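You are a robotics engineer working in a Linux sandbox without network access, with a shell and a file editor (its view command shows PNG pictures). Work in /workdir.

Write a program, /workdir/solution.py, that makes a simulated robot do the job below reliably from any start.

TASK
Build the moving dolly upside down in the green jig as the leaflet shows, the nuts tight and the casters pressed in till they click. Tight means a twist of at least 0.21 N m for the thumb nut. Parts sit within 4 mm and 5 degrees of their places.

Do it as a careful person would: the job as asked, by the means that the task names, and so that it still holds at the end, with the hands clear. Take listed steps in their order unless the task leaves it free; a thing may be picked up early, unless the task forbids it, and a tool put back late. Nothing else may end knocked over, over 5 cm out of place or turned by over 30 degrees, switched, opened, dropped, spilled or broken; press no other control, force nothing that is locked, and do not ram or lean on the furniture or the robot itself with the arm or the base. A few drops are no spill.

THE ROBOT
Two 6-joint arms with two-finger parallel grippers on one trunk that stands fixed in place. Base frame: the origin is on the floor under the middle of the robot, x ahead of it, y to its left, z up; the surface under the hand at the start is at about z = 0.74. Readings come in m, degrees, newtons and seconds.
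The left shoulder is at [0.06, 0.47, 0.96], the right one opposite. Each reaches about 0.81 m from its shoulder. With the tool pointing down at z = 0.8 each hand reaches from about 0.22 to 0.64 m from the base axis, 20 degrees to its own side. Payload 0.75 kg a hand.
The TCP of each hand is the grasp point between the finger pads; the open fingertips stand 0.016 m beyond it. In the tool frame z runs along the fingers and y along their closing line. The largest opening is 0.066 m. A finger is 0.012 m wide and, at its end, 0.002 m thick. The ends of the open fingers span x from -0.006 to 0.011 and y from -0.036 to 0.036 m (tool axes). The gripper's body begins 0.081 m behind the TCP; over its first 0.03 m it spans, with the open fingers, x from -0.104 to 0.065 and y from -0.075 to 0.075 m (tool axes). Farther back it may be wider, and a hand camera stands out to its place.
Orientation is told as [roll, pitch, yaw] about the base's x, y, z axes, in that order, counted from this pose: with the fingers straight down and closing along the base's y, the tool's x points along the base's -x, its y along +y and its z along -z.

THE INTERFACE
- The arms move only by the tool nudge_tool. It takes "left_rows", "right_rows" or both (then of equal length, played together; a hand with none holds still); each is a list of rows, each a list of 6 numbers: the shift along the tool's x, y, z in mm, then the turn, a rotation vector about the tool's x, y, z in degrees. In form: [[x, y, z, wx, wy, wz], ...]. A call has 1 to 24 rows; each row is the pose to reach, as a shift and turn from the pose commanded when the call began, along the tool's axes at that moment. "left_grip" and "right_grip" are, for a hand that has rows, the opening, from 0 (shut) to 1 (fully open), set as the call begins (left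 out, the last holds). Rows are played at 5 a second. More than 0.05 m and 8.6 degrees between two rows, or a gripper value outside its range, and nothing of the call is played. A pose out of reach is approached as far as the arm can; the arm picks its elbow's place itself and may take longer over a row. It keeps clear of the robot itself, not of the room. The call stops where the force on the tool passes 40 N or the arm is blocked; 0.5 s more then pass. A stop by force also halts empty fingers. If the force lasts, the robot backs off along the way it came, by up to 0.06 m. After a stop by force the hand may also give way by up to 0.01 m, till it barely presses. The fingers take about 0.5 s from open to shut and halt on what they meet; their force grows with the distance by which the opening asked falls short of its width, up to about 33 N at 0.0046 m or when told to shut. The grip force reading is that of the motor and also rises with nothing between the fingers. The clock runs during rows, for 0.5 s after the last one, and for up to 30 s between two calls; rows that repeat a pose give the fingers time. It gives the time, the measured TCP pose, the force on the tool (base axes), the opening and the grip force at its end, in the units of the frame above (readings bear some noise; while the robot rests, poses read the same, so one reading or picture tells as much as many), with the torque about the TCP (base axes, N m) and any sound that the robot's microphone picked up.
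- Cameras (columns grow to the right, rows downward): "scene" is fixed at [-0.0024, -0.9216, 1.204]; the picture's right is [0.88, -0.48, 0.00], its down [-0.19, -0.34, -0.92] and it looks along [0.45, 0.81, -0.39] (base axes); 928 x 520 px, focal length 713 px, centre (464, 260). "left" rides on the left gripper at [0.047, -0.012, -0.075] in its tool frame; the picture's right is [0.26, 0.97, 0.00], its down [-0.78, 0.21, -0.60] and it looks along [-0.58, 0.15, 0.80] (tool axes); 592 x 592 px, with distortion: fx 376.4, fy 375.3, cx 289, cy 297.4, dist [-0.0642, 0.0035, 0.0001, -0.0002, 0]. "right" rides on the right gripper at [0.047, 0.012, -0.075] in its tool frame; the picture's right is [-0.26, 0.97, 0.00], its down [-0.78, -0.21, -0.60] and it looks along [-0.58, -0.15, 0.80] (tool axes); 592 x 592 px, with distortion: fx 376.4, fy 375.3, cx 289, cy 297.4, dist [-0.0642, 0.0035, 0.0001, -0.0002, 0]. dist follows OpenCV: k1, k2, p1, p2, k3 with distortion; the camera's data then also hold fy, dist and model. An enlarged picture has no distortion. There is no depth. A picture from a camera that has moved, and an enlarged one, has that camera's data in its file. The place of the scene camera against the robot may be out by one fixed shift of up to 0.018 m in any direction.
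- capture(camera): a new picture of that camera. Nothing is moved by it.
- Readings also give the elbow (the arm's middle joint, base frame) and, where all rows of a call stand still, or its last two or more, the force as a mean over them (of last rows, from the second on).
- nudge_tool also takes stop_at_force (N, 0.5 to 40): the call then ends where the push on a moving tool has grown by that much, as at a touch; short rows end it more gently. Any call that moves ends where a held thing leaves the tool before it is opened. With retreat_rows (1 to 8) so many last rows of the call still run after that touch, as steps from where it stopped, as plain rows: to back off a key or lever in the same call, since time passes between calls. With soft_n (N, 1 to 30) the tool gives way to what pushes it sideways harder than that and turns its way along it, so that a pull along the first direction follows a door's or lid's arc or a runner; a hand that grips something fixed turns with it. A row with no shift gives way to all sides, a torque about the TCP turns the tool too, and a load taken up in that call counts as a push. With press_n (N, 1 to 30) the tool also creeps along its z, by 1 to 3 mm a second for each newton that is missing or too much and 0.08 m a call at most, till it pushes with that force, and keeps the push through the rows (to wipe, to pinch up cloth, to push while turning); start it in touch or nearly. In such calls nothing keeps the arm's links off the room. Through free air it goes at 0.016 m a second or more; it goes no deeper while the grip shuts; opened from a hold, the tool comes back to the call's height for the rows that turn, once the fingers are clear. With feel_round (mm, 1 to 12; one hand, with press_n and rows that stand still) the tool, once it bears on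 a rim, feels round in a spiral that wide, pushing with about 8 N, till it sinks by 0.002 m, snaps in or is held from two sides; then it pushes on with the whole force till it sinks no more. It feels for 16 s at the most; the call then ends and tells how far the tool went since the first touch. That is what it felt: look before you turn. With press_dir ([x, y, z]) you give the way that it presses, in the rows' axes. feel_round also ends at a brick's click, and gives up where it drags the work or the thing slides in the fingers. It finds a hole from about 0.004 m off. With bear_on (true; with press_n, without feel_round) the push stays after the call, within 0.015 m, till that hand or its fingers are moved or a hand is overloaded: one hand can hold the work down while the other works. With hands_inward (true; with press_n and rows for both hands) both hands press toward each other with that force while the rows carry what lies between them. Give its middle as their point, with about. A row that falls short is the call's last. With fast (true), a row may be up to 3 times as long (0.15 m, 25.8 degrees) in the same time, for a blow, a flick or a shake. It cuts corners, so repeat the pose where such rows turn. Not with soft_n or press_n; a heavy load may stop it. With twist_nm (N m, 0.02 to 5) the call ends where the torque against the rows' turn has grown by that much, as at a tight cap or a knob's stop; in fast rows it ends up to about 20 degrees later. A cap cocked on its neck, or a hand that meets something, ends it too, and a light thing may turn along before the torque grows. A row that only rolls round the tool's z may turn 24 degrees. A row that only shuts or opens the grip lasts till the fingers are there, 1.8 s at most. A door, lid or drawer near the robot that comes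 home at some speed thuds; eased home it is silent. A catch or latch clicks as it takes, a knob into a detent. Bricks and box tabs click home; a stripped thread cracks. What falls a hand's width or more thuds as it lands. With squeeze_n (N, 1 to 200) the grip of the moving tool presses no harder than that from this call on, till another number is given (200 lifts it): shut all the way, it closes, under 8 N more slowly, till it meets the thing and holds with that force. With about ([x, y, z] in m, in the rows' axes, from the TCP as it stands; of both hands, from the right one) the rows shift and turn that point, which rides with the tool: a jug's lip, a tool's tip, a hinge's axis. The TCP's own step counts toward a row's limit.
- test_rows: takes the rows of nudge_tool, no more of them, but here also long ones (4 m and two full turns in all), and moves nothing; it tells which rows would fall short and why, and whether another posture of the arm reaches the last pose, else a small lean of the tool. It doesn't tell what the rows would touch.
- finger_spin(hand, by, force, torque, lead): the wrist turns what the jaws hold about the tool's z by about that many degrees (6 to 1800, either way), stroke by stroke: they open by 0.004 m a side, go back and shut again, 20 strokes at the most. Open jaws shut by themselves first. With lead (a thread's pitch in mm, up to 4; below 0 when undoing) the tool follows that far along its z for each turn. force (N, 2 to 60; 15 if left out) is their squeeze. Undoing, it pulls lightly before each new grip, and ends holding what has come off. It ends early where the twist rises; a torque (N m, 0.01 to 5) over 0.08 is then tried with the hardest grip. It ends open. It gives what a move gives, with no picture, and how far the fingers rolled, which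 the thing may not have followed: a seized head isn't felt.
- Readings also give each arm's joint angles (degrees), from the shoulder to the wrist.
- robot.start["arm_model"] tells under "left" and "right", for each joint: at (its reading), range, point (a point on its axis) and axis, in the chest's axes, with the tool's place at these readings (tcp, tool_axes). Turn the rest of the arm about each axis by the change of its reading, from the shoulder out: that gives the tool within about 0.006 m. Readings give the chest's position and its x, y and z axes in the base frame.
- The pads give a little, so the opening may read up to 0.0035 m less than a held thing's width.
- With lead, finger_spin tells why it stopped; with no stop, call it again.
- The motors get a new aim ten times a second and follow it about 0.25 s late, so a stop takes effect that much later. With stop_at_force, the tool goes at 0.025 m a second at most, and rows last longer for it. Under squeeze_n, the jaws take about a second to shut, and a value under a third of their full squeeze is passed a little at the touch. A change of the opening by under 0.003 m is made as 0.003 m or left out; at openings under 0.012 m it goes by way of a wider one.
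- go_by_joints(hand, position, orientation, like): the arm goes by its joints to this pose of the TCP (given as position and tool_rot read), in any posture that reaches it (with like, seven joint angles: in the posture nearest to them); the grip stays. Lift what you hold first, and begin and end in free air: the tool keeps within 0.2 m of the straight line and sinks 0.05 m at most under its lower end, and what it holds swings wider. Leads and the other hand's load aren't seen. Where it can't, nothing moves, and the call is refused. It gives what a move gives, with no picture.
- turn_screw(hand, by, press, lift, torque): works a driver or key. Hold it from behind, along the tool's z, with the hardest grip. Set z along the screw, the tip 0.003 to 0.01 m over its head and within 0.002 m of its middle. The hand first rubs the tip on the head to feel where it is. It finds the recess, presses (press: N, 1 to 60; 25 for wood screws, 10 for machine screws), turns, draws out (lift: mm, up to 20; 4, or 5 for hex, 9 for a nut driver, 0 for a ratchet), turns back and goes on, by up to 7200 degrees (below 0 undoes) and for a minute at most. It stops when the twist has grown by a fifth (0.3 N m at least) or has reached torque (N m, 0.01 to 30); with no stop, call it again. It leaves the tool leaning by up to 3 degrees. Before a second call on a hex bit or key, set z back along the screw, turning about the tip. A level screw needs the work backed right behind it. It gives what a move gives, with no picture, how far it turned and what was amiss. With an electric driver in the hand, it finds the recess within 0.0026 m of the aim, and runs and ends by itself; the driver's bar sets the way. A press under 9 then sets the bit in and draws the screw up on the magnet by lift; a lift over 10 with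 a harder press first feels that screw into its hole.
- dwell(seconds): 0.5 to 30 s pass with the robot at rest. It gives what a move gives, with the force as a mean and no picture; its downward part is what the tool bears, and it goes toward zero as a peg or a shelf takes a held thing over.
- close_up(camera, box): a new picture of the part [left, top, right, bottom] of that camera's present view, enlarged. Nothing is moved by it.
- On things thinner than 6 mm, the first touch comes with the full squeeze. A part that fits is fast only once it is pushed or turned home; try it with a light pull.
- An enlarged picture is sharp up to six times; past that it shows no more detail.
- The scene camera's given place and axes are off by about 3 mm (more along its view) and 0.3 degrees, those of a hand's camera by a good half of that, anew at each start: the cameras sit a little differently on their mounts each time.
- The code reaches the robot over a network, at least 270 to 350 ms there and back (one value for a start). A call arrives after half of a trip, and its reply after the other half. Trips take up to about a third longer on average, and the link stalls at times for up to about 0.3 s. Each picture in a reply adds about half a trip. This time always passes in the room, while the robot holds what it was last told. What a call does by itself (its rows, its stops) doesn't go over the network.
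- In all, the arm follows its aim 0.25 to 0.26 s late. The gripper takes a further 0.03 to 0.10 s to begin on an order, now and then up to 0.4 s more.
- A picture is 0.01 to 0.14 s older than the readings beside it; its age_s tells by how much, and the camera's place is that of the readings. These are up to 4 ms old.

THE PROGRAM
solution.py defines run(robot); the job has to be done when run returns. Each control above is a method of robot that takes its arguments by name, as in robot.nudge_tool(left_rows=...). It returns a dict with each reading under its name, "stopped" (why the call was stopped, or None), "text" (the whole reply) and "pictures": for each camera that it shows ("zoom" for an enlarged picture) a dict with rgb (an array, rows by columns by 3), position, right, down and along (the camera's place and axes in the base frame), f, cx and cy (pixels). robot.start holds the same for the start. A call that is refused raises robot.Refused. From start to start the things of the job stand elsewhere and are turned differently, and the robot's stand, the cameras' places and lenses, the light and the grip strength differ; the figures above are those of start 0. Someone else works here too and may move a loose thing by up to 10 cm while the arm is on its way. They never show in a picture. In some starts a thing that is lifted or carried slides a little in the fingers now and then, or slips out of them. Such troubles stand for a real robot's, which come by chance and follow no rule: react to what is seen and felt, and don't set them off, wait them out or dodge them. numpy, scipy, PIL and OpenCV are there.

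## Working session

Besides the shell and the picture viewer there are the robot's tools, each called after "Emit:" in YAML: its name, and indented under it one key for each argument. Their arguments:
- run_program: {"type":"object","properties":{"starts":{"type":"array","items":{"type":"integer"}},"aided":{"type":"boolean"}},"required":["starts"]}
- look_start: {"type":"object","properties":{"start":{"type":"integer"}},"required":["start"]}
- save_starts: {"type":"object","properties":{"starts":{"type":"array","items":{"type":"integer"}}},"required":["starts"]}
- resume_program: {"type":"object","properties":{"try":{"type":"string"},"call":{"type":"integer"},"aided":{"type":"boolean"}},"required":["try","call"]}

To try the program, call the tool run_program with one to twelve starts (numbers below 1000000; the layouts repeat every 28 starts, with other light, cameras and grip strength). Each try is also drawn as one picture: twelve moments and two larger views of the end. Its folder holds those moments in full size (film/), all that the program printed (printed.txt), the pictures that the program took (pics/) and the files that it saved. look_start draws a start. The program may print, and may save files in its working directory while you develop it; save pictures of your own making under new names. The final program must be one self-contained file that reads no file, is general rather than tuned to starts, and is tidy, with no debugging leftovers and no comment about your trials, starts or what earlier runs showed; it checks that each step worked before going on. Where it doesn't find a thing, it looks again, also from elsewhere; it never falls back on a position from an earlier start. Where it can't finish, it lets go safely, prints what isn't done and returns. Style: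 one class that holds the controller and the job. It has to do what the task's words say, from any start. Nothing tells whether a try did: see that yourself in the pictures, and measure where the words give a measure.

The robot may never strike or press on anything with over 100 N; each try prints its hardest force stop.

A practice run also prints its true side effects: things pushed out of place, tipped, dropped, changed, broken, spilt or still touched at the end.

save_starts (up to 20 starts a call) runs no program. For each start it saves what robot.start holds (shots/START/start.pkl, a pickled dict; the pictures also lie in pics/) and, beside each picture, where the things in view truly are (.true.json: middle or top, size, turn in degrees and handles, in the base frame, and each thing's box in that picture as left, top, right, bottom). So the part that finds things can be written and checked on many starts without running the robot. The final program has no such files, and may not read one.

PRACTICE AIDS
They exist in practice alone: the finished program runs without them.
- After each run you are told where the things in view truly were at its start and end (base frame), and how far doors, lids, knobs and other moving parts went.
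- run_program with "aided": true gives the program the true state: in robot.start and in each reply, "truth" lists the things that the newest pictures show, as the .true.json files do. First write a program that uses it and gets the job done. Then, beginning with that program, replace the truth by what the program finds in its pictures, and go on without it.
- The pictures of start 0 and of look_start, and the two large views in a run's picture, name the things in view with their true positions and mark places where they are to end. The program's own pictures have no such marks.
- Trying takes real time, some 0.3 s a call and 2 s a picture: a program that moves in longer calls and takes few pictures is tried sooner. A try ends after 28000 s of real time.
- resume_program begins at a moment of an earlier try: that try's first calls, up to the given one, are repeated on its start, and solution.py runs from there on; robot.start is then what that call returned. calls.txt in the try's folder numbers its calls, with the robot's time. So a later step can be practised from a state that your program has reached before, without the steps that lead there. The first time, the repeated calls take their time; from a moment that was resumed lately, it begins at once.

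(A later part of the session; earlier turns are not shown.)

```bash
cd /workdir && cat dev/src/a_geometry.py dev/src/b_parts.py
```

```text
"""Builds the moving dolly upside down in its jig, with two arms and their hand cameras.

Lengths are millimetres and angles radians. The work frame has its origin on the table under
the middle of the jig, x along the rails, y along the long boards and z up.
"""
from types import SimpleNamespace

import cv2
import numpy as np
from scipy.spatial import ConvexHull
from scipy.spatial.transform import Rotation

cv2.setNumThreads(1)
inverse = np.linalg.inv
norm = np.linalg.norm
rad = np.radians
X, Y, Z = np.eye(3)


# ---------------------------------------------------------------- poses

def turn(vector):
    """Rotation matrices from rotation vectors."""
    vector = np.array(vector, float)
    return Rotation.from_rotvec(vector.reshape(-1, 3)).as_matrix().reshape(vector.shape + (3,))


def about(axis, angle):
    return turn(np.asarray(angle, float)[..., None] * axis)


def turn_vector(matrix):
    matrix = np.array(matrix)
    return Rotation.from_matrix(matrix.reshape(-1, 3, 3)).as_rotvec().reshape(matrix.shape[:-1])


def swing(a, b):
    """The shortest rotation that takes the unit vector a to b."""
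    axis = np.cross(a, b)
    sine = norm(axis, axis=-1, keepdims=True)
    return turn(axis / np.maximum(sine, 1e-9) * np.arctan2(sine, (a * b).sum(-1, keepdims=True)))


def unit(vector):
    return vector / np.maximum(norm(vector, axis=-1, keepdims=True), 1e-9)


def pose(place=(0, 0, 0), axes=np.eye(3)):
    place = np.asarray(place, float)
    result = np.zeros(np.broadcast_shapes(place.shape[:-1], axes.shape[:-2]) + (4, 4))
    result[..., :3, :3], result[..., :3, 3], result[..., 3, 3] = axes, place, 1
    return result


def carry(frame, points):
    """Points (n by 3) of one or many frames, in the frames' parent."""
    return points @ np.swapaxes(frame[..., :3, :3], -1, -2) + frame[..., None, :3, 3]


def spot(frame, point):
    return frame[..., :3, :3] @ np.asarray(point, float) + frame[..., :3, 3]


def shifted(frame, shift):
    return pose(frame[..., :3, 3] + shift, frame[..., :3, :3])


def moved(frame, step):
    """The frame shifted by step[:3] and turned by step[3:] about its own origin."""
    return pose(frame[..., :3, 3] + step[..., :3], turn(step[..., 3:]) @ frame[..., :3, :3])


def step_to(goal, frame):
    """The step that moves the frame onto the goal."""
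    turned = turn_vector(goal[..., :3, :3] @ np.swapaxes(frame[..., :3, :3], -1, -2))
    return np.concatenate([goal[..., :3, 3] - frame[..., :3, 3], turned], -1)


def slopes(function, at, steps):
    """Numerical derivative of a vector function."""
    value = function(at)
    return np.stack([(function(at + d) - value) / d.sum() for d in np.diag(steps)], -1)


# ---------------------------------------------------------------- shapes

def solid(corners, colour=None):
    """A convex body: its planes, its triangles and its edges with the normals on both sides."""
    corners = np.asarray(corners, float)
    hull = ConvexHull(corners)
    normals, edges = hull.equations[:, :3], []
    for face, (triangle, neighbours) in enumerate(zip(hull.simplices, hull.neighbors)):
        for opposite, other in enumerate(neighbours):
            bend = normals[face] @ normals[other]
            if other > face and bend < 0.9995:
                ends = corners[np.delete(triangle, opposite)].ravel()
                edges.append(np.r_[ends, normals[face], normals[other], bend < 0.75])
    return SimpleNamespace(corners=corners, planes=np.unique(hull.equations.round(5), axis=0),
                           triangles=corners[hull.simplices], normals=normals,
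                           edges=np.array(edges), colour=colour)


def rectangle(length, width, z, at=(0, 0)):
    return np.array([[at[0] + a * length / 2, at[1] + b * width / 2, z]
                     for a in (-1, 1) for b in (-1, 1)])


def circle(radius, z, at=(0, 0), sides=20):
    angle = np.arange(sides) * 2 * np.pi / sides
    return np.c_[at[0] + radius * np.cos(angle), at[1] + radius * np.sin(angle), np.full(sides, z)]


def block(length, width, low, high, at=(0, 0), colour=None):
    return solid(np.r_[rectangle(length, width, low, at), rectangle(length, width, high, at)], colour)


def lathe(profile, at=(0, 0), colour=None, sides=20, frame=np.eye(4)):
    """A body of revolution from (radius, height) pairs."""
    return solid(carry(frame, np.vstack([circle(r, z, at, sides) for r, z in profile])), colour)


def rim(radius, z, at=(0, 0), facing=1, frame=np.eye(4)):
    """A circle drawn on a face, such as the mouth of a hole."""
    points = carry(frame, circle(radius, z, at))
    normal = np.tile(facing * frame[:3, 2], (len(points), 1))
    edges = np.c_[points, np.roll(points, 1, 0), normal, normal, np.ones(len(points))]
    return SimpleNamespace(planes=None, edges=edges, colour=None)


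def skin(body, spacing):
    """Evenly spread points on a body, with their normals."""
    a, b, c = body.triangles.swapaxes(0, 1)
    reach = np.cumsum(norm(np.cross(b - a, c - a), axis=1)) / 2
    count = np.arange(max(1, round(reach[-1] / spacing ** 2)))
    face = np.searchsorted(reach, (count + 0.5) / len(count) * reach[-1])
    u, v = np.sqrt((count * 0.7549 + 0.3) % 1)[:, None], ((count * 0.5698 + 0.6) % 1)[:, None]
    return (1 - u) * a[face] + u * (1 - v) * b[face] + u * v * c[face], body.normals[face]


def wire(edges, spacing):
    """Points along edges."""
    points = [np.linspace(e[:3], e[3:6], int(norm(e[3:6] - e[:3]) / spacing) + 2) for e in edges]
    points = np.vstack(points)
    return points[np.unique(np.round(points / (0.6 * spacing)), axis=0, return_index=True)[1]]


def shape(parts, spacing):
    """Bodies and rims as one rigid shape, with a coloured skin."""
    bodies = [part for part in parts if part.planes is not None]
    points, normals, colours = [], [], []
    for body in bodies:
        place, normal = skin(body, spacing)
        bare = np.ones(len(place), bool)
        for other in bodies:
            if other is not body:
                outside = (place + spacing / 2 * normal) @ other.planes[:, :3].T + other.planes[:, 3]
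                bare &= outside.max(1) > 0
        points.append(place[bare])
        normals.append(normal[bare])
        colours += [str(body.colour)] * bare.sum()
    corners = np.vstack([body.corners for body in bodies])
    edges = np.vstack([part.edges for part in parts])
    return SimpleNamespace(
        bodies=bodies, edges=edges, points=np.vstack(points), normals=np.vstack(normals),
        colours=np.array(colours), spacing=spacing, corners=corners, size=norm(corners, axis=1).max(),
        edge_colours=np.concatenate([[str(part.colour)] * len(part.edges) for part in parts]),
        hull=wire(edges[edges[:, 12] > 0], spacing))


# ---------------------------------------------------------------- parts

JIG_TOP, BAR, BOARD, STUD, DOWEL = 12.0, 21.0, 18.0, 54.5, 38.0
PITCH_X, RAIL_Y, SOCKET_Y = 78.0, 100.0, 142.0
RACK_HOLES, RACK_TOP = (-112.5, -37.5, 37.5, 112.5), 19.0
STEM, AXLE = 16.0, np.array([15.8, 0, 40.5])


def jig_shape():
    parts = [block(248.2, 318.1, 0, JIG_TOP, colour="green")]
    for end in (-1, 1):
        for y in (-133, -67, -25, 25, 67, 133):
            parts.append(block(23.8, 7, JIG_TOP, JIG_TOP + 7, (end * 72.5, y)))
        for y in (-RAIL_Y, 0, RAIL_Y):
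            parts.append(block(10.6, 29, JIG_TOP, JIG_TOP + 7, (end * 112, y)))
        parts += [rim(3.5, JIG_TOP, (end * 113, y)) for y in (-149.1, 149.1)]
    return shape(parts, 14)


def pins(top, tip):
    return [lathe([(3.75, BAR), (3.75, top - 1.5), (tip, top)], (x, 0), sides=12) for x in (-PITCH_X, PITCH_X)]


def rail_shape():
    carpet = solid(np.r_[rectangle(206, 52, 0), rectangle(210, 56, 2), rectangle(210, 56, 10), rectangle(207, 53, 13)])
    return shape([block(206, 52, 13, BAR, colour="wood"), carpet] + pins(STUD, 3), 9)


def board_shape():
    holes = [rim(4.5, BOARD, (x, 0)) for x in (-RAIL_Y, 0, RAIL_Y)]
    sockets = [rim(radius, BOARD, (x, 0)) for x in (-SOCKET_Y, SOCKET_Y) for radius in (5.1, 12)]
    return shape([block(320, 50, 0, BOARD, colour="wood")] + holes + sockets, 10)


def holder_shape():
    pegs = [lathe([(radius, low), (radius, high)], (x, 0), sides=12)
            for x in (-90, -30, 30, 90) for radius, low, high in ((7, 6, 16), (3.7, 16, 24))]
    return shape([block(250, 36, 0, 6, colour="tan")] + pegs, 8)


def caster_shape():
    axle = pose(AXLE, about(X, -np.pi / 2))
    plate = ((-14.3, 8.3), (19.7, 8.3), (23, 44.5), (19, 47.5), (10.7, 47.5), (6.7, 46.2))
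    parts = [lathe([(3, -STEM), (4.6, 3 - STEM), (4.6, 0)], colour="grey", sides=12),
             lathe([(15.9, 0), (15.9, 7.5)], colour="grey"),
             block(34, 22.8, 8.4, 10.3, (2.7, 0)),
             lathe([(24.3, -7.8), (25, -6), (25, 6), (24.3, 7.8)], colour="red", sides=24, frame=axle)]
    for side in (-1, 1):
        parts += [solid([[x, side * y, z] for y in (11.5, 13.5) for x, z in plate], "grey"),
                  rim(14.4, side * 7.81, facing=side, frame=axle), rim(4.5, side * 14.3, facing=side, frame=axle)]
    form = shape(parts, 5)
    form.colours[(form.colours == "red") & (norm((form.points - AXLE)[:, [0, 2]], axis=1) < 14.4)] = "grey"
    return form


def finger_blade(side, opening):
    """The wedge of one finger in the tool frame."""
    corners = [[x, side * (opening / 2 + y), z]
               for xs, ys, z in (((-1.8, 7.8), (0.2, 3.4), 16), ((-23.7, 20.4), (6.3, 28.8), -45))
               for x in xs for y in ys]
    return solid(corners)


def finger_root(side, opening):
    return block(60, 29, -85, -45, (3, side * (opening / 2 + 20.5)))


FORMS = {
    "jig": jig_shape(),
    "leaflet": shape([solid([[x, y, z] for y in (-208, 208) for x, z in ((0, 0), (142, 268), (215, 0))], "paper")], 24),
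    "rack": shape([block(285, 40, 0, RACK_TOP, colour="wood")] + [rim(5.5, RACK_TOP, (x, 0)) for x in RACK_HOLES], 9),
    "holder": holder_shape(),
    "slat": shape([block(210, 40, 0, BAR, colour="wood")] + pins(DOWEL, 2.8), 9),
    "rail": rail_shape(),
    "board": board_shape(),
    "washer": shape([lathe([(13, -1), (13, 1)], colour="grey", sides=24), rim(4.5, 1), rim(4.5, -1, facing=-1)], 3),
    "nut": shape([lathe([(14.4, -7), (14.4, 7)], colour="dark"), rim(4, 7), rim(4, -7, facing=-1)], 4),
    "caster": caster_shape(),
}
JIG = FORMS["jig"]
```

```bash
cd /workdir && cat dev/src/c_vision.py
```

```text
# ---------------------------------------------------------------- pictures

SIDE = 640


def develop(picture):
    """A hand camera's picture without its distortion."""
    focal = picture["f"]
    lens = np.array([[focal, 0, picture["cx"]], [0, picture["fy"], picture["cy"]], [0, 0, 1]])
    ideal = np.array([[focal, 0, SIDE / 2], [0, focal, SIDE / 2], [0, 0, 1]])
    columns, rows = cv2.initUndistortRectifyMap(lens, np.array(picture["dist"], float), None, ideal,
                                                (SIDE, SIDE), cv2.CV_32FC1)
    rgb = np.ascontiguousarray(picture["rgb"])
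    outside = (np.minimum(columns, rows) < 3) | (columns > rgb.shape[1] - 4) | (rows > rgb.shape[0] - 4)
    rgb = cv2.remap(rgb, columns, rows, cv2.INTER_CUBIC, borderMode=cv2.BORDER_REPLICATE)
    tone = np.uint8(cv2.GaussianBlur(15.7 * np.sqrt(rgb.astype(np.float32) + 8), (0, 0), 0.6))
    return SimpleNamespace(rgb=rgb, tone=tone, focal=focal, outside=outside, blind=outside, odds={})


def camera_reading(picture):
    axes = np.array([picture["right"], picture["down"], picture["along"]]).T
    return pose(1000 * np.array(picture["position"]), Rotation.from_matrix(axes).as_matrix())


def seen_from(view, frame):
    """The same picture with its camera somewhere else."""
    return SimpleNamespace(**{**vars(view), "frame": frame})


def project(view, points):
    local = (points - view.frame[:3, 3]) @ view.frame[:3, :3]
    return local[..., :2] / np.maximum(local[..., 2:], 4) * view.focal + SIDE / 2


def lookup(image, pixels):
    index = np.clip(np.rint(pixels), 0, SIDE - 1).astype(int)
    return image[index[..., 1], index[..., 0]]


def silhouette(view, corner_sets, margin):
    """The pixels covered by convex bodies."""
    mask = np.zeros((SIDE, SIDE), np.uint8)
    for corners in corner_sets:
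        depth = (corners - view.frame[:3, 3]) @ view.frame[:3, 2] - 5
        near, far = depth < 0, depth >= 0
        share = depth[far][:, None] / (depth[far][:, None] - depth[near])
        cuts = corners[far][:, None] + share[..., None] * (corners[near] - corners[far][:, None])
        if far.any():
            pixels = project(view, np.r_[corners[far], cuts.reshape(-1, 3)])
            cv2.fillConvexPoly(mask, cv2.convexHull(np.rint(pixels).astype(np.int32)), 1)
    return cv2.dilate(mask, np.ones((2 * margin + 1,) * 2, np.uint8)) > 0


def hidden(bodies, points, eye):
    """Which points the bodies hide from the eye."""
    hit = np.zeros(len(points), bool)
    for body in bodies:
        height = points @ body.planes[:, :3].T + body.planes[:, 3] + 0.2
        rate = (eye - points) @ body.planes[:, :3].T
        share = -height / np.where(np.abs(rate) < 1e-9, 1e-9, rate)
        hit |= np.where(rate < 0, share, 0).max(1) < np.where(rate >= 0, share, 1).min(1)
    return hit


def outline(view, form, frame, others=(), step=5):
    """Points along the edges of a shape that the view should show."""
    eye, edges = spot(inverse(frame), view.frame[:3, 3]), form.edges
    first, second = (((eye - edges[:, :3]) * edges[:, k:k + 3]).sum(1) > 0 for k in (6, 9))
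    edges = edges[(first != second) | (first & (edges[:, 12] > 0))]
    run = edges[:, 3:6] - edges[:, :3]
    nearest = np.clip(((eye - edges[:, :3]) * run).sum(1) / (run * run).sum(1), 0, 1)[:, None]
    sight = edges[:, :3] + (nearest + 0.5) / 2 * run - eye
    length = norm(np.cross(run, unit(sight)), axis=1) * view.focal / norm(sight, axis=1) + 1e-6
    marks = np.arange(step / 2, length.sum(), step)
    index = np.searchsorted(np.cumsum(length), marks)
    share = ((np.cumsum(length)[index] - marks) / length[index])[:, None]
    points = edges[index, :3] + share * run[index]
    world = carry(frame, points)
    pixels = project(view, world)
    along = unit(project(view, carry(frame, points + 0.1 * unit(run[index]))) - pixels)
    keep = ((world - view.frame[:3, 3]) @ view.frame[:3, 2] > 15) & ~lookup(view.blind, pixels)
    keep &= (np.abs(pixels - SIDE / 2) < SIDE / 2 - 2).all(1)
    keep[keep] = ~hidden(form.bodies, points[keep], eye)
    for other in others:
        back = inverse(other.frame)
        keep[keep] = ~hidden(other.form.bodies, carry(back, world[keep]), spot(back, view.frame[:3, 3]))
    return SimpleNamespace(points=points[keep], pixels=pixels[keep], across=along[keep][:, ::-1] * [1, -1])


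def nearby_edges(view, line, reach):
    """For each outline point, offsets and weights of the three strongest edges across it."""
    if not len(line.points):
        return np.zeros((0, 3)), np.zeros((0, 3))
    track = line.pixels[:, None] + line.across[:, None] * np.arange(-reach - 1, reach + 2)[:, None]
    along = (line.across[:, ::-1] * [1, -1])[:, None]
    tones = sum(cv2.remap(view.tone, (track + side * along).astype(np.float32), None, cv2.INTER_LINEAR,
                          borderMode=cv2.BORDER_REPLICATE) / 3 for side in (-1.2, 0, 1.2))
    slope = norm(tones[:, 2:] - tones[:, :-2], axis=2) / 2
    before, middle, after = slope[:, :-2], slope[:, 1:-1], slope[:, 2:]
    peak = (middle >= before) & (middle > after) & (middle > 2.5) & ~lookup(view.blind, track[:, 2:-2])
    offset = np.arange(1 - reach, reach) + (before - after) / 2 / np.minimum(before - 2 * middle + after, -1e-3)
    weight = np.where(peak, middle / (middle + 10), 0)
    best = np.argsort(-weight, 1)[:, :3]
    return np.take_along_axis(offset * peak, best, 1), np.take_along_axis(weight, best, 1)


def fit(form, frame, views, spread, others=(), prior=None, reaches=(9, 5, 3), slack=0.7):
    """Moves a shape until its edges lie on those of the pictures.

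    spread is the covariance of its pose about the prior; slack is how far, in mm, each camera
    may be off. Returns the pose, the share of edges that agree, their number and the information.
    """
    prior = frame if prior is None else prior
    count = len(views)
    stiffness = np.zeros((6 + 2 * count,) * 2)
    stiffness[:6, :6] = 4 * inverse(spread)
    focus = [view.focal / norm(view.frame[:3, 3] - frame[:3, 3]) for view in views]
    stiffness[6:, 6:] = np.diag(4 / (slack * np.repeat(focus, 2) + 1e-3) ** 2)
    drift = np.zeros((count, 2))
    for reach in reaches:
        lines = [outline(view, form, frame, others, max(2.0, min(5.0, form.size * scale / 25)))
                 for view, scale in zip(views, focus)]
        for line, shift in zip(lines, drift):
            line.pixels = line.pixels + shift
        found = [nearby_edges(view, line, reach) for view, line in zip(views, lines)]
        for blur in np.geomspace(reach / 2, max(reach / 5, 0.6), 5):
            matrix = stiffness.copy()
            pull = stiffness @ np.r_[step_to(prior, frame), -drift.ravel()]
            agree = []
            for k, (view, line, (offset, weight)) in enumerate(zip(views, lines, found)):
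                world = carry(frame, line.points)
                pixels = project(view, world)
                miss = offset - ((pixels + drift[k] - line.pixels) * line.across).sum(1)[:, None]
                weight = weight * np.exp(-0.5 * (miss / blur) ** 2)
                total = weight.sum(1)
                miss, total = (weight * miss).sum(1) / (total + 1e-9), total / (total + 0.15)
                rate = ((project(view, world + 0.01 * np.eye(3)[:, None]) - pixels) * line.across).sum(2).T * 100
                rows = np.zeros((len(world), len(pull)))
                rows[:, :6] = np.c_[rate, np.cross(world - frame[:3, 3], rate)]
                rows[:, 6 + 2 * k:8 + 2 * k] = line.across
                matrix += rows.T @ (rows * total[:, None])
                pull += rows.T @ (total * miss)
                agree.append(total)
            step = np.linalg.solve(matrix, pull)
            frame, drift = moved(frame, step[:6]), drift + step[6:].reshape(-1, 2)
    agree = np.concatenate(agree)
    return SimpleNamespace(frame=frame, quality=agree.sum() / (len(agree) + 5), count=len(agree),
                           information=(matrix - stiffness)[:6, :6])


def table_colour(view):
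    """The usual colour of the bare table in a view, or None if it shows too little of it."""
    ground = np.array([[x, y, 0.0] for x in range(-190, 220, 6) for y in range(-470, 480, 6)])
    pixels = project(view, ground)
    pixels = pixels[(np.abs(pixels - SIDE / 2) < SIDE / 2).all(1) & ~lookup(view.blind, pixels)]
    colours = np.log(lookup(view.rgb, pixels) + 6.0)
    red, green, blue = colours.T
    colours = colours[(np.abs(red - green - 0.2) < 0.15) & (np.abs(red - blue - 0.3) < 0.25) & (green < 5.25)]
    if len(colours) < 200:
        return None
    alike = (np.abs(colours[:, 1] - np.arange(4, 5.25, 0.03)[:, None]) < 0.09)
    return np.median(colours[alike[alike.sum(1).argmax()]], 0)


def odds(view, colour):
    """For each pixel, from -1 to 1, whether it has this colour."""
    if not view.odds:
        red, green, blue = (np.log(cv2.GaussianBlur(np.float32(channel), (0, 0), 1.0) + 6) - float(level)
                            for channel, level in zip(cv2.split(view.rgb), view.table))
        plain = np.minimum((0.27 - green + red) / 0.04, (0.3 - red + green) / 0.1)
        grey = np.minimum((blue - red - 0.11) / 0.06, plain)
        bright = (green - 0.27) / 0.1
        table = np.minimum(np.minimum(-grey, plain), -bright)
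        values = {"green": np.minimum(green - red + float(view.table[1] - view.table[0]) - 0.06, green - blue + 0.15) / 0.06,
                  "red": (red - green - 0.3) / 0.12,
                  "wood": np.minimum(bright, plain),
                  "tan": np.maximum(np.minimum((red - blue - 0.08) / 0.05, (green - 0.03) / 0.08), np.minimum(grey, 0)),
                  "grey": grey,
                  "dark": np.minimum(grey, (0.1 - green) / 0.1),
                  "paper": np.clip(np.minimum(grey, bright), 0, 1) - np.clip(table, 0, 1),
                  "table": table}
        view.odds.update({name: np.int8(100 * np.clip(value, -1, 1)) for name, value in values.items()})
    return view.odds[colour] * ~view.blind * np.float32(0.01)


def covered(view, things, above):
    """The pixels taken up by the parts of things that are higher than some level."""
    corner_sets = [carry(thing.frame, body.corners) for thing in things for body in thing.form.bodies]
    return silhouette(view, [np.maximum(c, [-np.inf, -np.inf, above]) for c in corner_sets if c[:, 2].max() > above], 1)


def cover(form, frames, views, maps):
    """How much of each pose's skin falls on pixels of the right colour, as an area in mm^2."""
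    total = np.zeros(len(frames))
    for colour, images in maps.items():
        mine = form.colours == colour
        points = carry(frames, form.points[mine])
        normals = form.normals[mine] @ np.swapaxes(frames[:, :3, :3], 1, 2)
        for view, image in zip(views, images):
            sight = view.frame[:3, 3] - points
            distance = norm(sight, axis=2)
            facing = np.maximum((sight * normals).sum(2), 0) * distance.mean() ** 2 / distance ** 3
            total += (facing * lookup(image, project(view, points))).sum(1)
    return total * form.spacing ** 2 / len(views)


def colour_maps(form, views, others=(), above=0):
    """For each colour of a shape and each view, the odds where no other thing is in the way."""
    free = [~covered(view, others, above) for view in views]
    return {colour: [cv2.GaussianBlur(odds(view, colour) * mask, (0, 0), 2) for view, mask in zip(views, free)]
            for colour in set(form.colours) - {"None"}}


def search(form, frame, views, spread, maps, rounds=8, count=160):
    """Finds the pose near the given one whose skin best covers its colours in the pictures."""
    dice = np.random.default_rng(0)
    mean, cloud, stiffness = np.zeros(6), spread, inverse(spread)
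    for _ in range(rounds):
        steps = mean + dice.standard_normal((count, 6)) @ np.linalg.cholesky(cloud).T
        steps[0] = mean
        score = cover(form, moved(frame, steps), views, maps)
        score -= 0.003 * abs(score.max()) * ((steps @ stiffness) * steps).sum(1)
        best = steps[np.argsort(-score)[:count // 8]]
        cloud = 0.7 * (best - mean).T @ (best - mean) / len(best) + 0.15 * cloud
        mean = best.mean(0)
    return moved(frame, mean)


def loose(shift, lift, tilt, yaw):
    """A pose covariance from its spreads in mm and degrees."""
    return np.diag(np.r_[shift, shift, lift, rad([tilt, tilt, yaw])] ** 2)


def shown(view, form, frame):
    """The area, in pixels, that a shape takes up in the clear part of a view."""
    points = carry(frame, form.points)
    sight, pixels = view.frame[:3, 3] - points, project(view, points)
    facing = np.maximum((sight * (form.normals @ frame[:3, :3].T)).sum(1), 0) / norm(sight, axis=1) ** 3
    clear = (np.abs(pixels - SIDE / 2) < SIDE / 2).all(1) & ~lookup(view.blind, pixels) & (sight @ view.frame[:3, 2] < 0)
    return (facing * clear).sum() * (form.spacing * view.focal) ** 2


def best_views(views, form, frame, count):
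    areas = np.array([shown(view, form, frame) for view in views])
    return [views[k] for k in np.argsort(-areas)[:count] if areas[k] > max(0.12 * areas.max(), 100)]


def likeness(form, frame, views, maps):
    """From -1 to 1, how well the colours at a pose agree with the shape."""
    full = {colour: [np.abs(image) for image in images] for colour, images in maps.items()}
    return cover(form, frame[None], views, maps)[0] / (cover(form, frame[None], views, full)[0] + 10)


def match(form, guesses, views, spread, others, pivot=(0, 0, 0)):
    """The best fit of a shape from groups of guessed poses; its score joins edges and colours."""
    first = guesses[0][0]
    views = best_views(views, form, first, 4)
    if not views:
        return SimpleNamespace(score=0.0)
    near = [other for other in others if touching(other, first[:3, 3], form.size + 60)]
    maps = colour_maps(form, views, near, max(carry(first, form.corners)[:, 2].max() - 3, 0))
    ranks = [cover(form, group, views, maps) for group in guesses]
    fits = []
    for attempt in range(3):
        for group, rank in zip(guesses, ranks):
            if np.isfinite(rank.max()):
                guess = group[rank.argmax()].copy()
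                rank[norm(step_to(group, guess)[:, 3:], axis=1) < 0.5] = -np.inf
                doubt = pivoted(spread, guess[:3, :3] @ pivot)
                frame = search(form, guess, views, doubt, maps, rounds=6, count=64)
                found = fit(form, frame, views, doubt, near, prior=guess, reaches=(7, 5, 3, 3))
                found.score = found.quality * np.clip(likeness(form, found.frame, views, maps) + 0.6, 0, 1)
                fits.append(found)
        best = max(fits, key=lambda found: found.score)
        if best.score > 0.56 or best.score < 0.2:
            break
    return best


def pivoted(spread, lever):
    """A pose covariance whose turns are about a point this far from the origin."""
    change = np.eye(6)
    change[:3, 3:] = np.cross(np.eye(3), lever)
    return change @ spread @ change.T


def touching(thing, point, gap):
    """Whether a point is within some gap of a thing's bounding box."""
    local = spot(inverse(thing.frame), point)
    return norm(local - np.clip(local, thing.form.corners.min(0), thing.form.corners.max(0))) < gap


CORNER = np.array([-330.0, -620.0])
CELLS = (800, 1260)
PLAN_STEP = 3
PLAN = np.stack(np.meshgrid(*(np.arange(0, n, PLAN_STEP) + c for n, c in zip(CELLS, CORNER)), indexing="ij"), -1)


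def plan(views, colour, height):
    """A colour's odds laid onto a level plane and averaged, steep near views counting most."""
    total, weights = -0.005, 0.005
    for view in views:
        lens = np.array([[view.focal, 0, SIDE / 2], [0, view.focal, SIDE / 2], [0, 0, 1]]) @ view.frame[:3, :3].T
        mapping = lens @ np.c_[PLAN_STEP * Y, PLAN_STEP * X, np.r_[CORNER, height] - view.frame[:3, 3]]
        value, seen = (cv2.warpPerspective(np.float32(image), mapping, PLAN.shape[1::-1], flags=cv2.INTER_LINEAR | cv2.WARP_INVERSE_MAP)
                       for image in (odds(view, colour), ~view.blind))
        x, y, z = np.float32(PLAN[:, :1, 0] - view.frame[0, 3]), np.float32(PLAN[:1, :, 1] - view.frame[1, 3]), float(height - view.frame[2, 3])
        squared, ahead = x * x + y * y + z * z, x * view.frame[0, 2] + y * view.frame[1, 2] + z * view.frame[2, 2] > 0
        weight = ahead * (z * z / squared) ** 2 * 300 ** 2 / np.maximum(squared, 200 ** 2)
        total, weights = total + weight * value, weights + weight * seen
    return total / weights


def footprints(image, length, width, area):
    """The places (score, x, y, yaw) where a bar, or a disc if there is no length, best stands out in a plan."""
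    reach = int((length or width) / 2 / PLAN_STEP) + 6
    x, y = PLAN_STEP * np.mgrid[-reach:reach + 1, -reach:reach + 1]
    best, heading = np.zeros(image.shape, np.float32), np.zeros(image.shape)
    for yaw in rad(np.arange(0, 180, 5)) if length else [0]:
        u, v = x * np.cos(yaw) + y * np.sin(yaw), y * np.cos(yaw) - x * np.sin(yaw)
        out = np.maximum(np.abs(u) - length / 2, np.abs(v) - width / 2) if length else np.hypot(u, v) - width / 2
        inside, around = out < 0, (out > 2) & (out < 11)
        kernel = np.float32(inside / inside.sum() - 0.5 * around / around.sum())
        score = cv2.filter2D((image + 1) / 2, -1, kernel, borderType=cv2.BORDER_CONSTANT) * area
        best, heading = np.maximum(best, score), np.where(score > best, yaw, heading)
    places = []
    while len(places) < 12 and best.max() > 0.15:
        cell = np.unravel_index(best.argmax(), best.shape)
        places.append((best[cell], *PLAN[cell], heading[cell]))
        along = (PLAN - PLAN[cell]) @ about(Z, heading[cell])[:2, :2]
        best[np.hypot(np.maximum(np.abs(along[..., 0]) - length / 2, 0), along[..., 1]) < 0.75 * width] = 0
    return places


# For each kind: its colour, the length and width of its footprint, and that footprint's heights.
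LOOKS = {"board": ("wood", 320, 50, (BOARD,)), "rail": ("wood", 206, 52, (BAR,)), "slat": ("wood", 210, 40, (BAR,)),
         "rack": ("wood", 285, 40, (RACK_TOP,)), "holder": ("tan", 250, 36, (6,)),
         "caster": ("red", 0, 46, (20, 36)), "nut": ("dark", 0, 29, (12,)), "washer": ("grey", 0, 26, (2, 15))}
CASTER_RESTS = ((about(X, rad(93.5)), 14), (about(X, rad(-93.5)), 14), (about(Y, rad(52)), 25))


def guesses_for(kind, x, y, yaw, level, height):
    """Groups of poses in which a kind may rest at a place, and their spread."""
    yaws = about(Z, rad(np.arange(0, 360, 12)))
    if kind == "caster":
        return [pose([x, y, level + lift] - yaws @ rest @ AXLE, yaws @ rest) for rest, lift in CASTER_RESTS], loose(3, 4, 12, 8)
    if kind == "nut":
        return [pose([[x, y, level + 7]]), pose([x, y, level + 14], yaws @ about(X, np.pi / 2))], loose(3, 1, 2, 8)
    if kind == "washer":
        return [pose([[x, y, level + height]])], loose(3, 4, 14, 1)
    return [pose([[x, y, level]], about(Z, yaw))], loose(4, 0.7, 0.5, 2)


def sightings(kind, views, area, levels, others, count):
    """The best matches of a kind within an area of the plan, resting on one of the levels."""
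    colour, length, width, heights = LOOKS[kind]
    places = [(*place, level, height) for level in levels for height in heights
              for place in footprints(plan(views, colour, level + height), length, width, area)]
    rivals = [other for other in others if (kind, other.kind) != ("washer", "holder")]
    found, tried = [], []
    for score, x, y, yaw, level, height in sorted(places, reverse=True):
        taken = any(touching(other, [x, y, level + min(height, 8) + 3], 1) and other.kind != "jig" for other in rivals
                    if kind != "caster" or other.kind == "caster")
        if taken or any(np.hypot(x - a, y - b) < 0.6 * width for a, b in tried):
            continue
        tried.append((x, y))
        guesses, spread = guesses_for(kind, x, y, yaw, level, height)
        found.append(match(FORMS[kind], guesses, views, spread, others, AXLE * (kind == "caster")))
        found[-1].plan = score
        if sum(match.score > 0.5 for match in found) == count or len(found) == count + 4:
            break
    return sorted(found, key=lambda match: -match.score)


def top_of(thing):
    return carry(thing.frame, thing.form.corners)[:, 2].max()


def table_top(views):
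    """The cells of the plan that lie between the table's near, right and left edges."""
    bare, x, y = plan(views, "table", 0), PLAN[:, 0, 0], PLAN[0, :, 1]

    def rise(profile, places, allowed):
        return places[np.argmax(np.convolve(profile, np.repeat([1, -1], 6), "same") - 99 * ~allowed)]

    lengthwise, across = bare[:, np.abs(y) < 400].mean(1), bare[np.abs(x) < 170].mean(0)
    near = rise(lengthwise, x, (x < -160) & (x > -300))
    right, left = rise(across, y, (y < -450) & (y > -600)), rise(-across, y, (y > 500) & (y < 620))
    return (PLAN[..., 0] > near) & (PLAN[..., 1] > right) & (PLAN[..., 1] < left)


def find_leaflet(views):
    form = FORMS["leaflet"]
    guesses = pose([[x, y, 0] for x in range(180, 320, 15) for y in range(-160, 161, 20)])
    views = sorted(views, key=lambda view: -shown(view, form, pose([240, 0, 0])))[:8]
    maps = colour_maps(form, views)
    frame = search(form, guesses[cover(form, guesses, views, maps).argmax()], views, loose(15, 0.1, 0.1, 4), maps)
    return fit(form, frame, views, loose(8, 0.3, 0.3, 2), reaches=(20, 12, 7, 4), slack=1.5)
```

```bash
cd /workdir && cat dev/src/d_arm.py
```

```text
# ---------------------------------------------------------------- arms

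UPPER_ARM, FOREARM, HAND = np.hypot(60, 300), 300.0, 199.7
CRANK = np.arctan2(60, 300)
TOOL_AXES = np.array([[0.0, 0, 1], [0, 1, 0], [-1, 0, 0]])
LOWEST = rad([-120, -80, 14, -130, 14, -166])
HIGHEST = rad([120, 67, 160, 130, 119, 166])
FRICTION = rad([0.27, 0.75, 0.48, 0.12, 0.1, 0.33])
STIFFNESS = 1000 * np.array([170, 170, 170, 22, 22, 22])


def forward(joints, longer=(0, 0)):
    """The tool's pose from the shoulder."""
    q = np.moveaxis(joints, -1, 0)
    out = (UPPER_ARM + longer[0]) * np.sin(q[1] + CRANK) + (FOREARM + longer[1]) * np.sin(q[1] + q[2])
    up = (UPPER_ARM + longer[0]) * np.cos(q[1] + CRANK) + (FOREARM + longer[1]) * np.cos(q[1] + q[2])
    axes = about(Z, q[0]) @ about(Y, q[1] + q[2] - np.pi / 2) @ about(X, q[3]) @ about(Y, q[4])
    axes = axes @ about(X, q[5]) @ TOOL_AXES
    return pose(np.stack([out * np.cos(q[0]), out * np.sin(q[0]), up], -1) + HAND * axes[..., 2], axes)


def backward(frame, longer=(0, 0)):
    """The joints for a pose from the shoulder, with the elbow up and the wrist bent forward."""
    wrist = frame[..., :3, 3] - HAND * frame[..., :3, 2]
    upper, fore = UPPER_ARM + longer[0], FOREARM + longer[1]
    span = np.clip(norm(wrist, axis=-1), 20, upper + fore - 0.01)
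    bearing = np.arctan2(wrist[..., 1], wrist[..., 0])
    slant = np.arctan2(norm(wrist[..., :2], axis=-1), wrist[..., 2])
    shoulder = slant - np.arccos((upper ** 2 + span ** 2 - fore ** 2) / (2 * upper * span)) - CRANK
    forearm = slant + np.arccos((fore ** 2 + span ** 2 - upper ** 2) / (2 * fore * span))
    rest = about(Y, np.pi / 2 - forearm) @ about(Z, -bearing) @ frame[..., :3, :3] @ TOOL_AXES.T
    return np.stack([bearing, shoulder, forearm - shoulder, np.arctan2(rest[..., 1, 0], -rest[..., 2, 0]),
                     np.arccos(np.clip(rest[..., 0, 0], -1, 1)),
                     np.arctan2(rest[..., 0, 1], rest[..., 0, 2])], -1)


def levers(joints):
    """How strongly the arm's weight pulls on each joint, from -1 to 1."""
    q = np.moveaxis(joints, -1, 0)
    level, slope = np.sin(q[1] + q[2]), -np.cos(q[1] + q[2])
    roll = -level * np.sin(q[3]) * np.sin(q[4])
    pitch = level * np.cos(q[3]) * np.cos(q[4]) - slope * np.sin(q[4])
    return np.stack([0 * level, (np.sin(q[1] + CRANK) + level) / 2, level, roll, pitch, 0 * level], -1)


def sag(joints):
    return levers(joints) * rad([0, 1.3, 0.6, 0.55, 0.45, 0])


def strain(joints):
    """A cost for postures near the ends of the arm's reach; infinite beyond them."""
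    margin = np.minimum(joints - LOWEST, HIGHEST - joints)
    cost = (np.maximum(0, 1 - margin / rad([10, 5, 42, 30, 12, 15])) ** 2 * [1, 1, 12, 2, 2, 1]).sum(-1)
    return np.where((margin > 0).all(-1), cost, np.inf)


# An arm's errors: place and turn of its shoulder, joint offsets, bending under its own weight,
# link lengths, and place and turn of its camera.
ERROR_SPREAD = np.r_[200, 200, 40, rad([0.4, 0.4, 20]), rad([0.01, 1, 1, 3, 3, 3]),
                     rad([0.01, 0.5, 0.5, 0.3, 0.3, 0.01]), 1, 1, 0.6, 0.6, 0.6, rad([0.2, 0.2, 0.2])]


def shoulder_frame(arm, errors):
    return moved(pose(arm.shoulder), errors[:6])


def camera_frame(arm, joints, errors=None):
    errors = arm.errors if errors is None else errors
    true = joints + errors[6:12] + errors[12:18] * levers(joints)
    return shoulder_frame(arm, errors) @ forward(true, errors[18:20]) @ moved(inverse(arm.fingers), errors[20:])


def tool_frame(arm, joints):
    """Where the fingers truly are when the joints read so."""
    return camera_frame(arm, joints) @ arm.fingers


def joints_for(arm, frame):
    """What the joints read when the fingers truly are at this pose."""
    errors = arm.errors
    flange = inverse(shoulder_frame(arm, errors)) @ frame @ inverse(moved(inverse(arm.fingers), errors[20:]) @ arm.fingers)
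    joints = backward(flange, errors[18:20]) - errors[6:12]
    return joints - errors[12:18] * levers(joints)


def pushing(arm, joints, force, point):
    """How far the joints must aim beyond a posture for a point on the tool to push with a force."""
    local = spot(inverse(tool_frame(arm, joints)), point)
    return force @ slopes(lambda q: spot(tool_frame(arm, q), local), joints, [1e-5] * 6) / STIFFNESS


def adjust(arm):
    """Fits the arm's errors to all its sightings of things whose place is known."""
    joints = np.array([s.joints for s in arm.sightings])
    relative = np.array([s.relative for s in arm.sightings])
    wanted = np.array([s.frame for s in arm.sightings])
    scales = np.array([s.scale for s in arm.sightings])

    def misses(errors):
        return (scales @ step_to(camera_frame(arm, joints, errors) @ relative, wanted)[..., None]).ravel()

    for _ in range(5):
        miss, rates = misses(arm.errors), slopes(misses, arm.errors, 1e-4 * ERROR_SPREAD)
        weight = np.repeat(1 / (1 + (miss.reshape(-1, 6) ** 2).sum(1) / 30), 6)
        weight = np.maximum(weight, 1.0 if _ < 2 else 0.0)
        matrix = rates.T @ (rates * weight[:, None]) + np.diag(ERROR_SPREAD ** -2)
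        arm.errors = arm.errors - np.linalg.solve(matrix, rates.T @ (weight * miss) + arm.errors / ERROR_SPREAD ** 2)
    arm.doubt = inverse(matrix)
    return np.sqrt((misses(arm.errors).reshape(-1, 6) ** 2).mean(1))


# ---------------------------------------------------------------- room

GAPS = (0, 1, 2, 4, 6, 9, 14, 20)


def relief(things):
    """The height of the things over each square millimetre of the table, widened by each gap."""
    height = np.zeros(CELLS, np.float32)
    for thing in things:
        for body in thing.form.bodies:
            corners = carry(thing.frame, body.corners)[:, :2] - CORNER
            low = np.clip(np.floor(corners.min(0)), 0, CELLS).astype(int)
            high = np.clip(np.ceil(corners.max(0)) + 1, 0, CELLS).astype(int)
            x, y = np.arange(low[0], high[0])[:, None] + CORNER[0], np.arange(low[1], high[1]) + CORNER[1]
            top = np.full((len(x), len(y)), np.inf, np.float32)
            bottom = -top
            for a, b, c, d in body.planes @ inverse(thing.frame):
                level = -(a * x + b * y + d - 0.2) / (c if abs(c) > 1e-4 else 1e-4)
                top, bottom = (np.minimum(top, level), bottom) if c > -1e-4 else (top, np.maximum(bottom, level))
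            patch = height[low[0]:high[0], low[1]:high[1]]
            patch[:] = np.maximum(patch, np.where(top >= bottom, top, 0))
    layers = [height.astype(np.float16)]
    for widen in np.diff(GAPS):
        height = cv2.dilate(height, cv2.getStructuringElement(cv2.MORPH_ELLIPSE, (2 * widen + 1,) * 2))
        layers.append(height.astype(np.float16))
    return np.stack(layers, -1)


def clearance(room, points):
    """About how far each point is from the relief, up to the widest gap; below zero inside it."""
    cell = np.clip(np.rint(points[..., :2] - CORNER), 0, np.array(CELLS) - 1).astype(int)
    over = points[..., 2:].astype(np.float32) - room[cell[..., 0], cell[..., 1]]
    gaps = np.float32(np.r_[0, GAPS[:-1]])
    distance = np.minimum(np.hypot(gaps, np.maximum(over, 0)).min(-1), GAPS[-1])
    return np.where(over[..., 0] < 0, over[..., 0], distance)


def hand_shape():
    """Points on the shut gripper, the way each moves as it opens, and the extra room each needs."""
    points, ways = [], []
    for side in (-1, 1):
        blade = finger_blade(side, 0).edges
        fine, coarse = wire(blade, 4), wire(blade, 11)
        points += [fine[fine[:, 2] > -4], coarse[coarse[:, 2] <= -4], wire(finger_root(side, 0).edges, 24)]
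        ways += [np.tile(side * Y / 2, (sum(map(len, points[-3:])), 1))]
    for body in (block(64, 152, -112, -81), block(26, 44, -96, -63, (58, 0)), block(84, 66, -165, -108, (-72, 0)),
                 block(56, 56, -235, -112)):
        points.append(np.r_[wire(body.edges, 26), skin(body, 34)[0]])
        ways.append(0 * points[-1])
    points = np.vstack(points)
    return points, np.vstack(ways), np.clip(-points[:, 2] / 20, 0, 4)


HAND_POINTS, HAND_WAYS, HAND_SPARE = hand_shape()


def hand_gap(room, tools, openings):
    """The least clearance of the gripper at each of some poses."""
    openings, gaps = np.broadcast_to(openings, len(tools)), [[]]
    for first in range(0, len(tools), 400):
        points = HAND_POINTS + HAND_WAYS * openings[first:first + 400, None, None]
        gaps.append((clearance(room, carry(tools[first:first + 400], points)) - HAND_SPARE).min(1))
    return np.concatenate(gaps)


def resting_height(room, form, frame):
    """The level on which a shape would rest if it were lowered, or None if it would not lie steady."""
    points = carry(frame, np.r_[form.points, form.hull])
    cell = np.clip(np.rint(points[:, :2] - CORNER), 0, np.array(CELLS) - 1).astype(int)
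    under, around = room[cell[:, 0], cell[:, 1], 0], room[cell[:, 0], cell[:, 1], 5]
    level = float(around.max())
    local = (points - points.mean(0)) @ frame[:3, :3] if form.size > 100 else points - points.mean(0)
    borne = local[under > level - 0.7, :2] / np.abs(local[:, :2]).max(0)
    steady = all((borne * sign > 0.45).all(1).any() for sign in ([1, 1], [1, -1], [-1, 1], [-1, -1]))
    return level if steady and (form.size > 100 or under.min() > level - 0.7) else None


# ---------------------------------------------------------------- grips

TIP = np.array([3.0, 0, 16])
DOWN = np.diag([-1.0, 1, -1])


def grip_set(rows):
    """Grips from rows of (fingertips' middle, tool axes, width, cost) in a thing's own frame."""
    tips, axes, widths, costs = (np.array(column, float) for column in zip(*rows))
    return SimpleNamespace(poses=pose(tips, axes) @ pose(-TIP), widths=widths, costs=costs)


def leaning(lean, roll=0):
    return about(X, rad(roll)) @ about(Y, rad(lean)) @ DOWN


def bar_grips(width, offsets):
    return grip_set([([x, 0, z], leaning(lean, roll), width, (x / 25) ** 2 + (lean / 45) ** 2 + (roll / 7) ** 2 + (z - 7) / 3)
                     for x in offsets for z in (7, 11) for lean in range(-50, 51, 10) for roll in (-12, -6, 0, 6, 12)])


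def disc_grips(width, depth):
    return grip_set([([-2 * np.cos(rad(lean)), 0, 0] + leaning(lean)[:, 2] * depth, leaning(lean), width, (lean / 25) ** 2)
                     for lean in range(-50, 51, 5)])


def caster_grips():
    rows = [([4, 0, 17], leaning(lean), 27, (lean / 40) ** 2) for lean in range(-60, 61, 10)]
    return grip_set(rows + [(tip, axes * [-1, -1, 1], width, cost) for tip, axes, width, cost in rows])


GRIPS = {"slat": bar_grips(40, (-40, -20, 0, 20, 40)), "rail": bar_grips(56, (-30, -15, 0, 15, 30)),
         "board": bar_grips(50, (-30, -15, 0, 15, 30)), "washer": disc_grips(26, 3), "nut": disc_grips(28.5, 3),
         "caster": caster_grips()}
SYMMETRY = {kind: pose(np.zeros(3), about(Z, np.arange(count) * 2 * np.pi / count))
            for kind, count in (("slat", 2), ("rail", 2), ("board", 2), ("washer", 24), ("nut", 24), ("caster", 1))}


def efforts(arm, room, frames, poses, widths, limit=14):
    """For each frame of a thing and each grip, how awkward it is for an arm; infinite if impossible."""
    tools = frames[:, None] @ poses
    cost = np.full(tools.shape[:2], np.inf)
    likely = (tools[..., 2, 2] < -0.25) & (np.abs(tools[..., 2, 1]) < 0.75)
    if likely.any():
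        cost[likely] = strain(joints_for(arm, tools[likely]))
    likely = cost < limit
    gaps = hand_gap(room, tools[likely], np.broadcast_to(np.minimum(widths + 7, 66), cost.shape)[likely])
    cost[likely] += np.where(gaps > 0.5, np.maximum(5 - gaps, 0) ** 2 / 3, np.inf)
    return np.where(likely, cost, np.inf)
```

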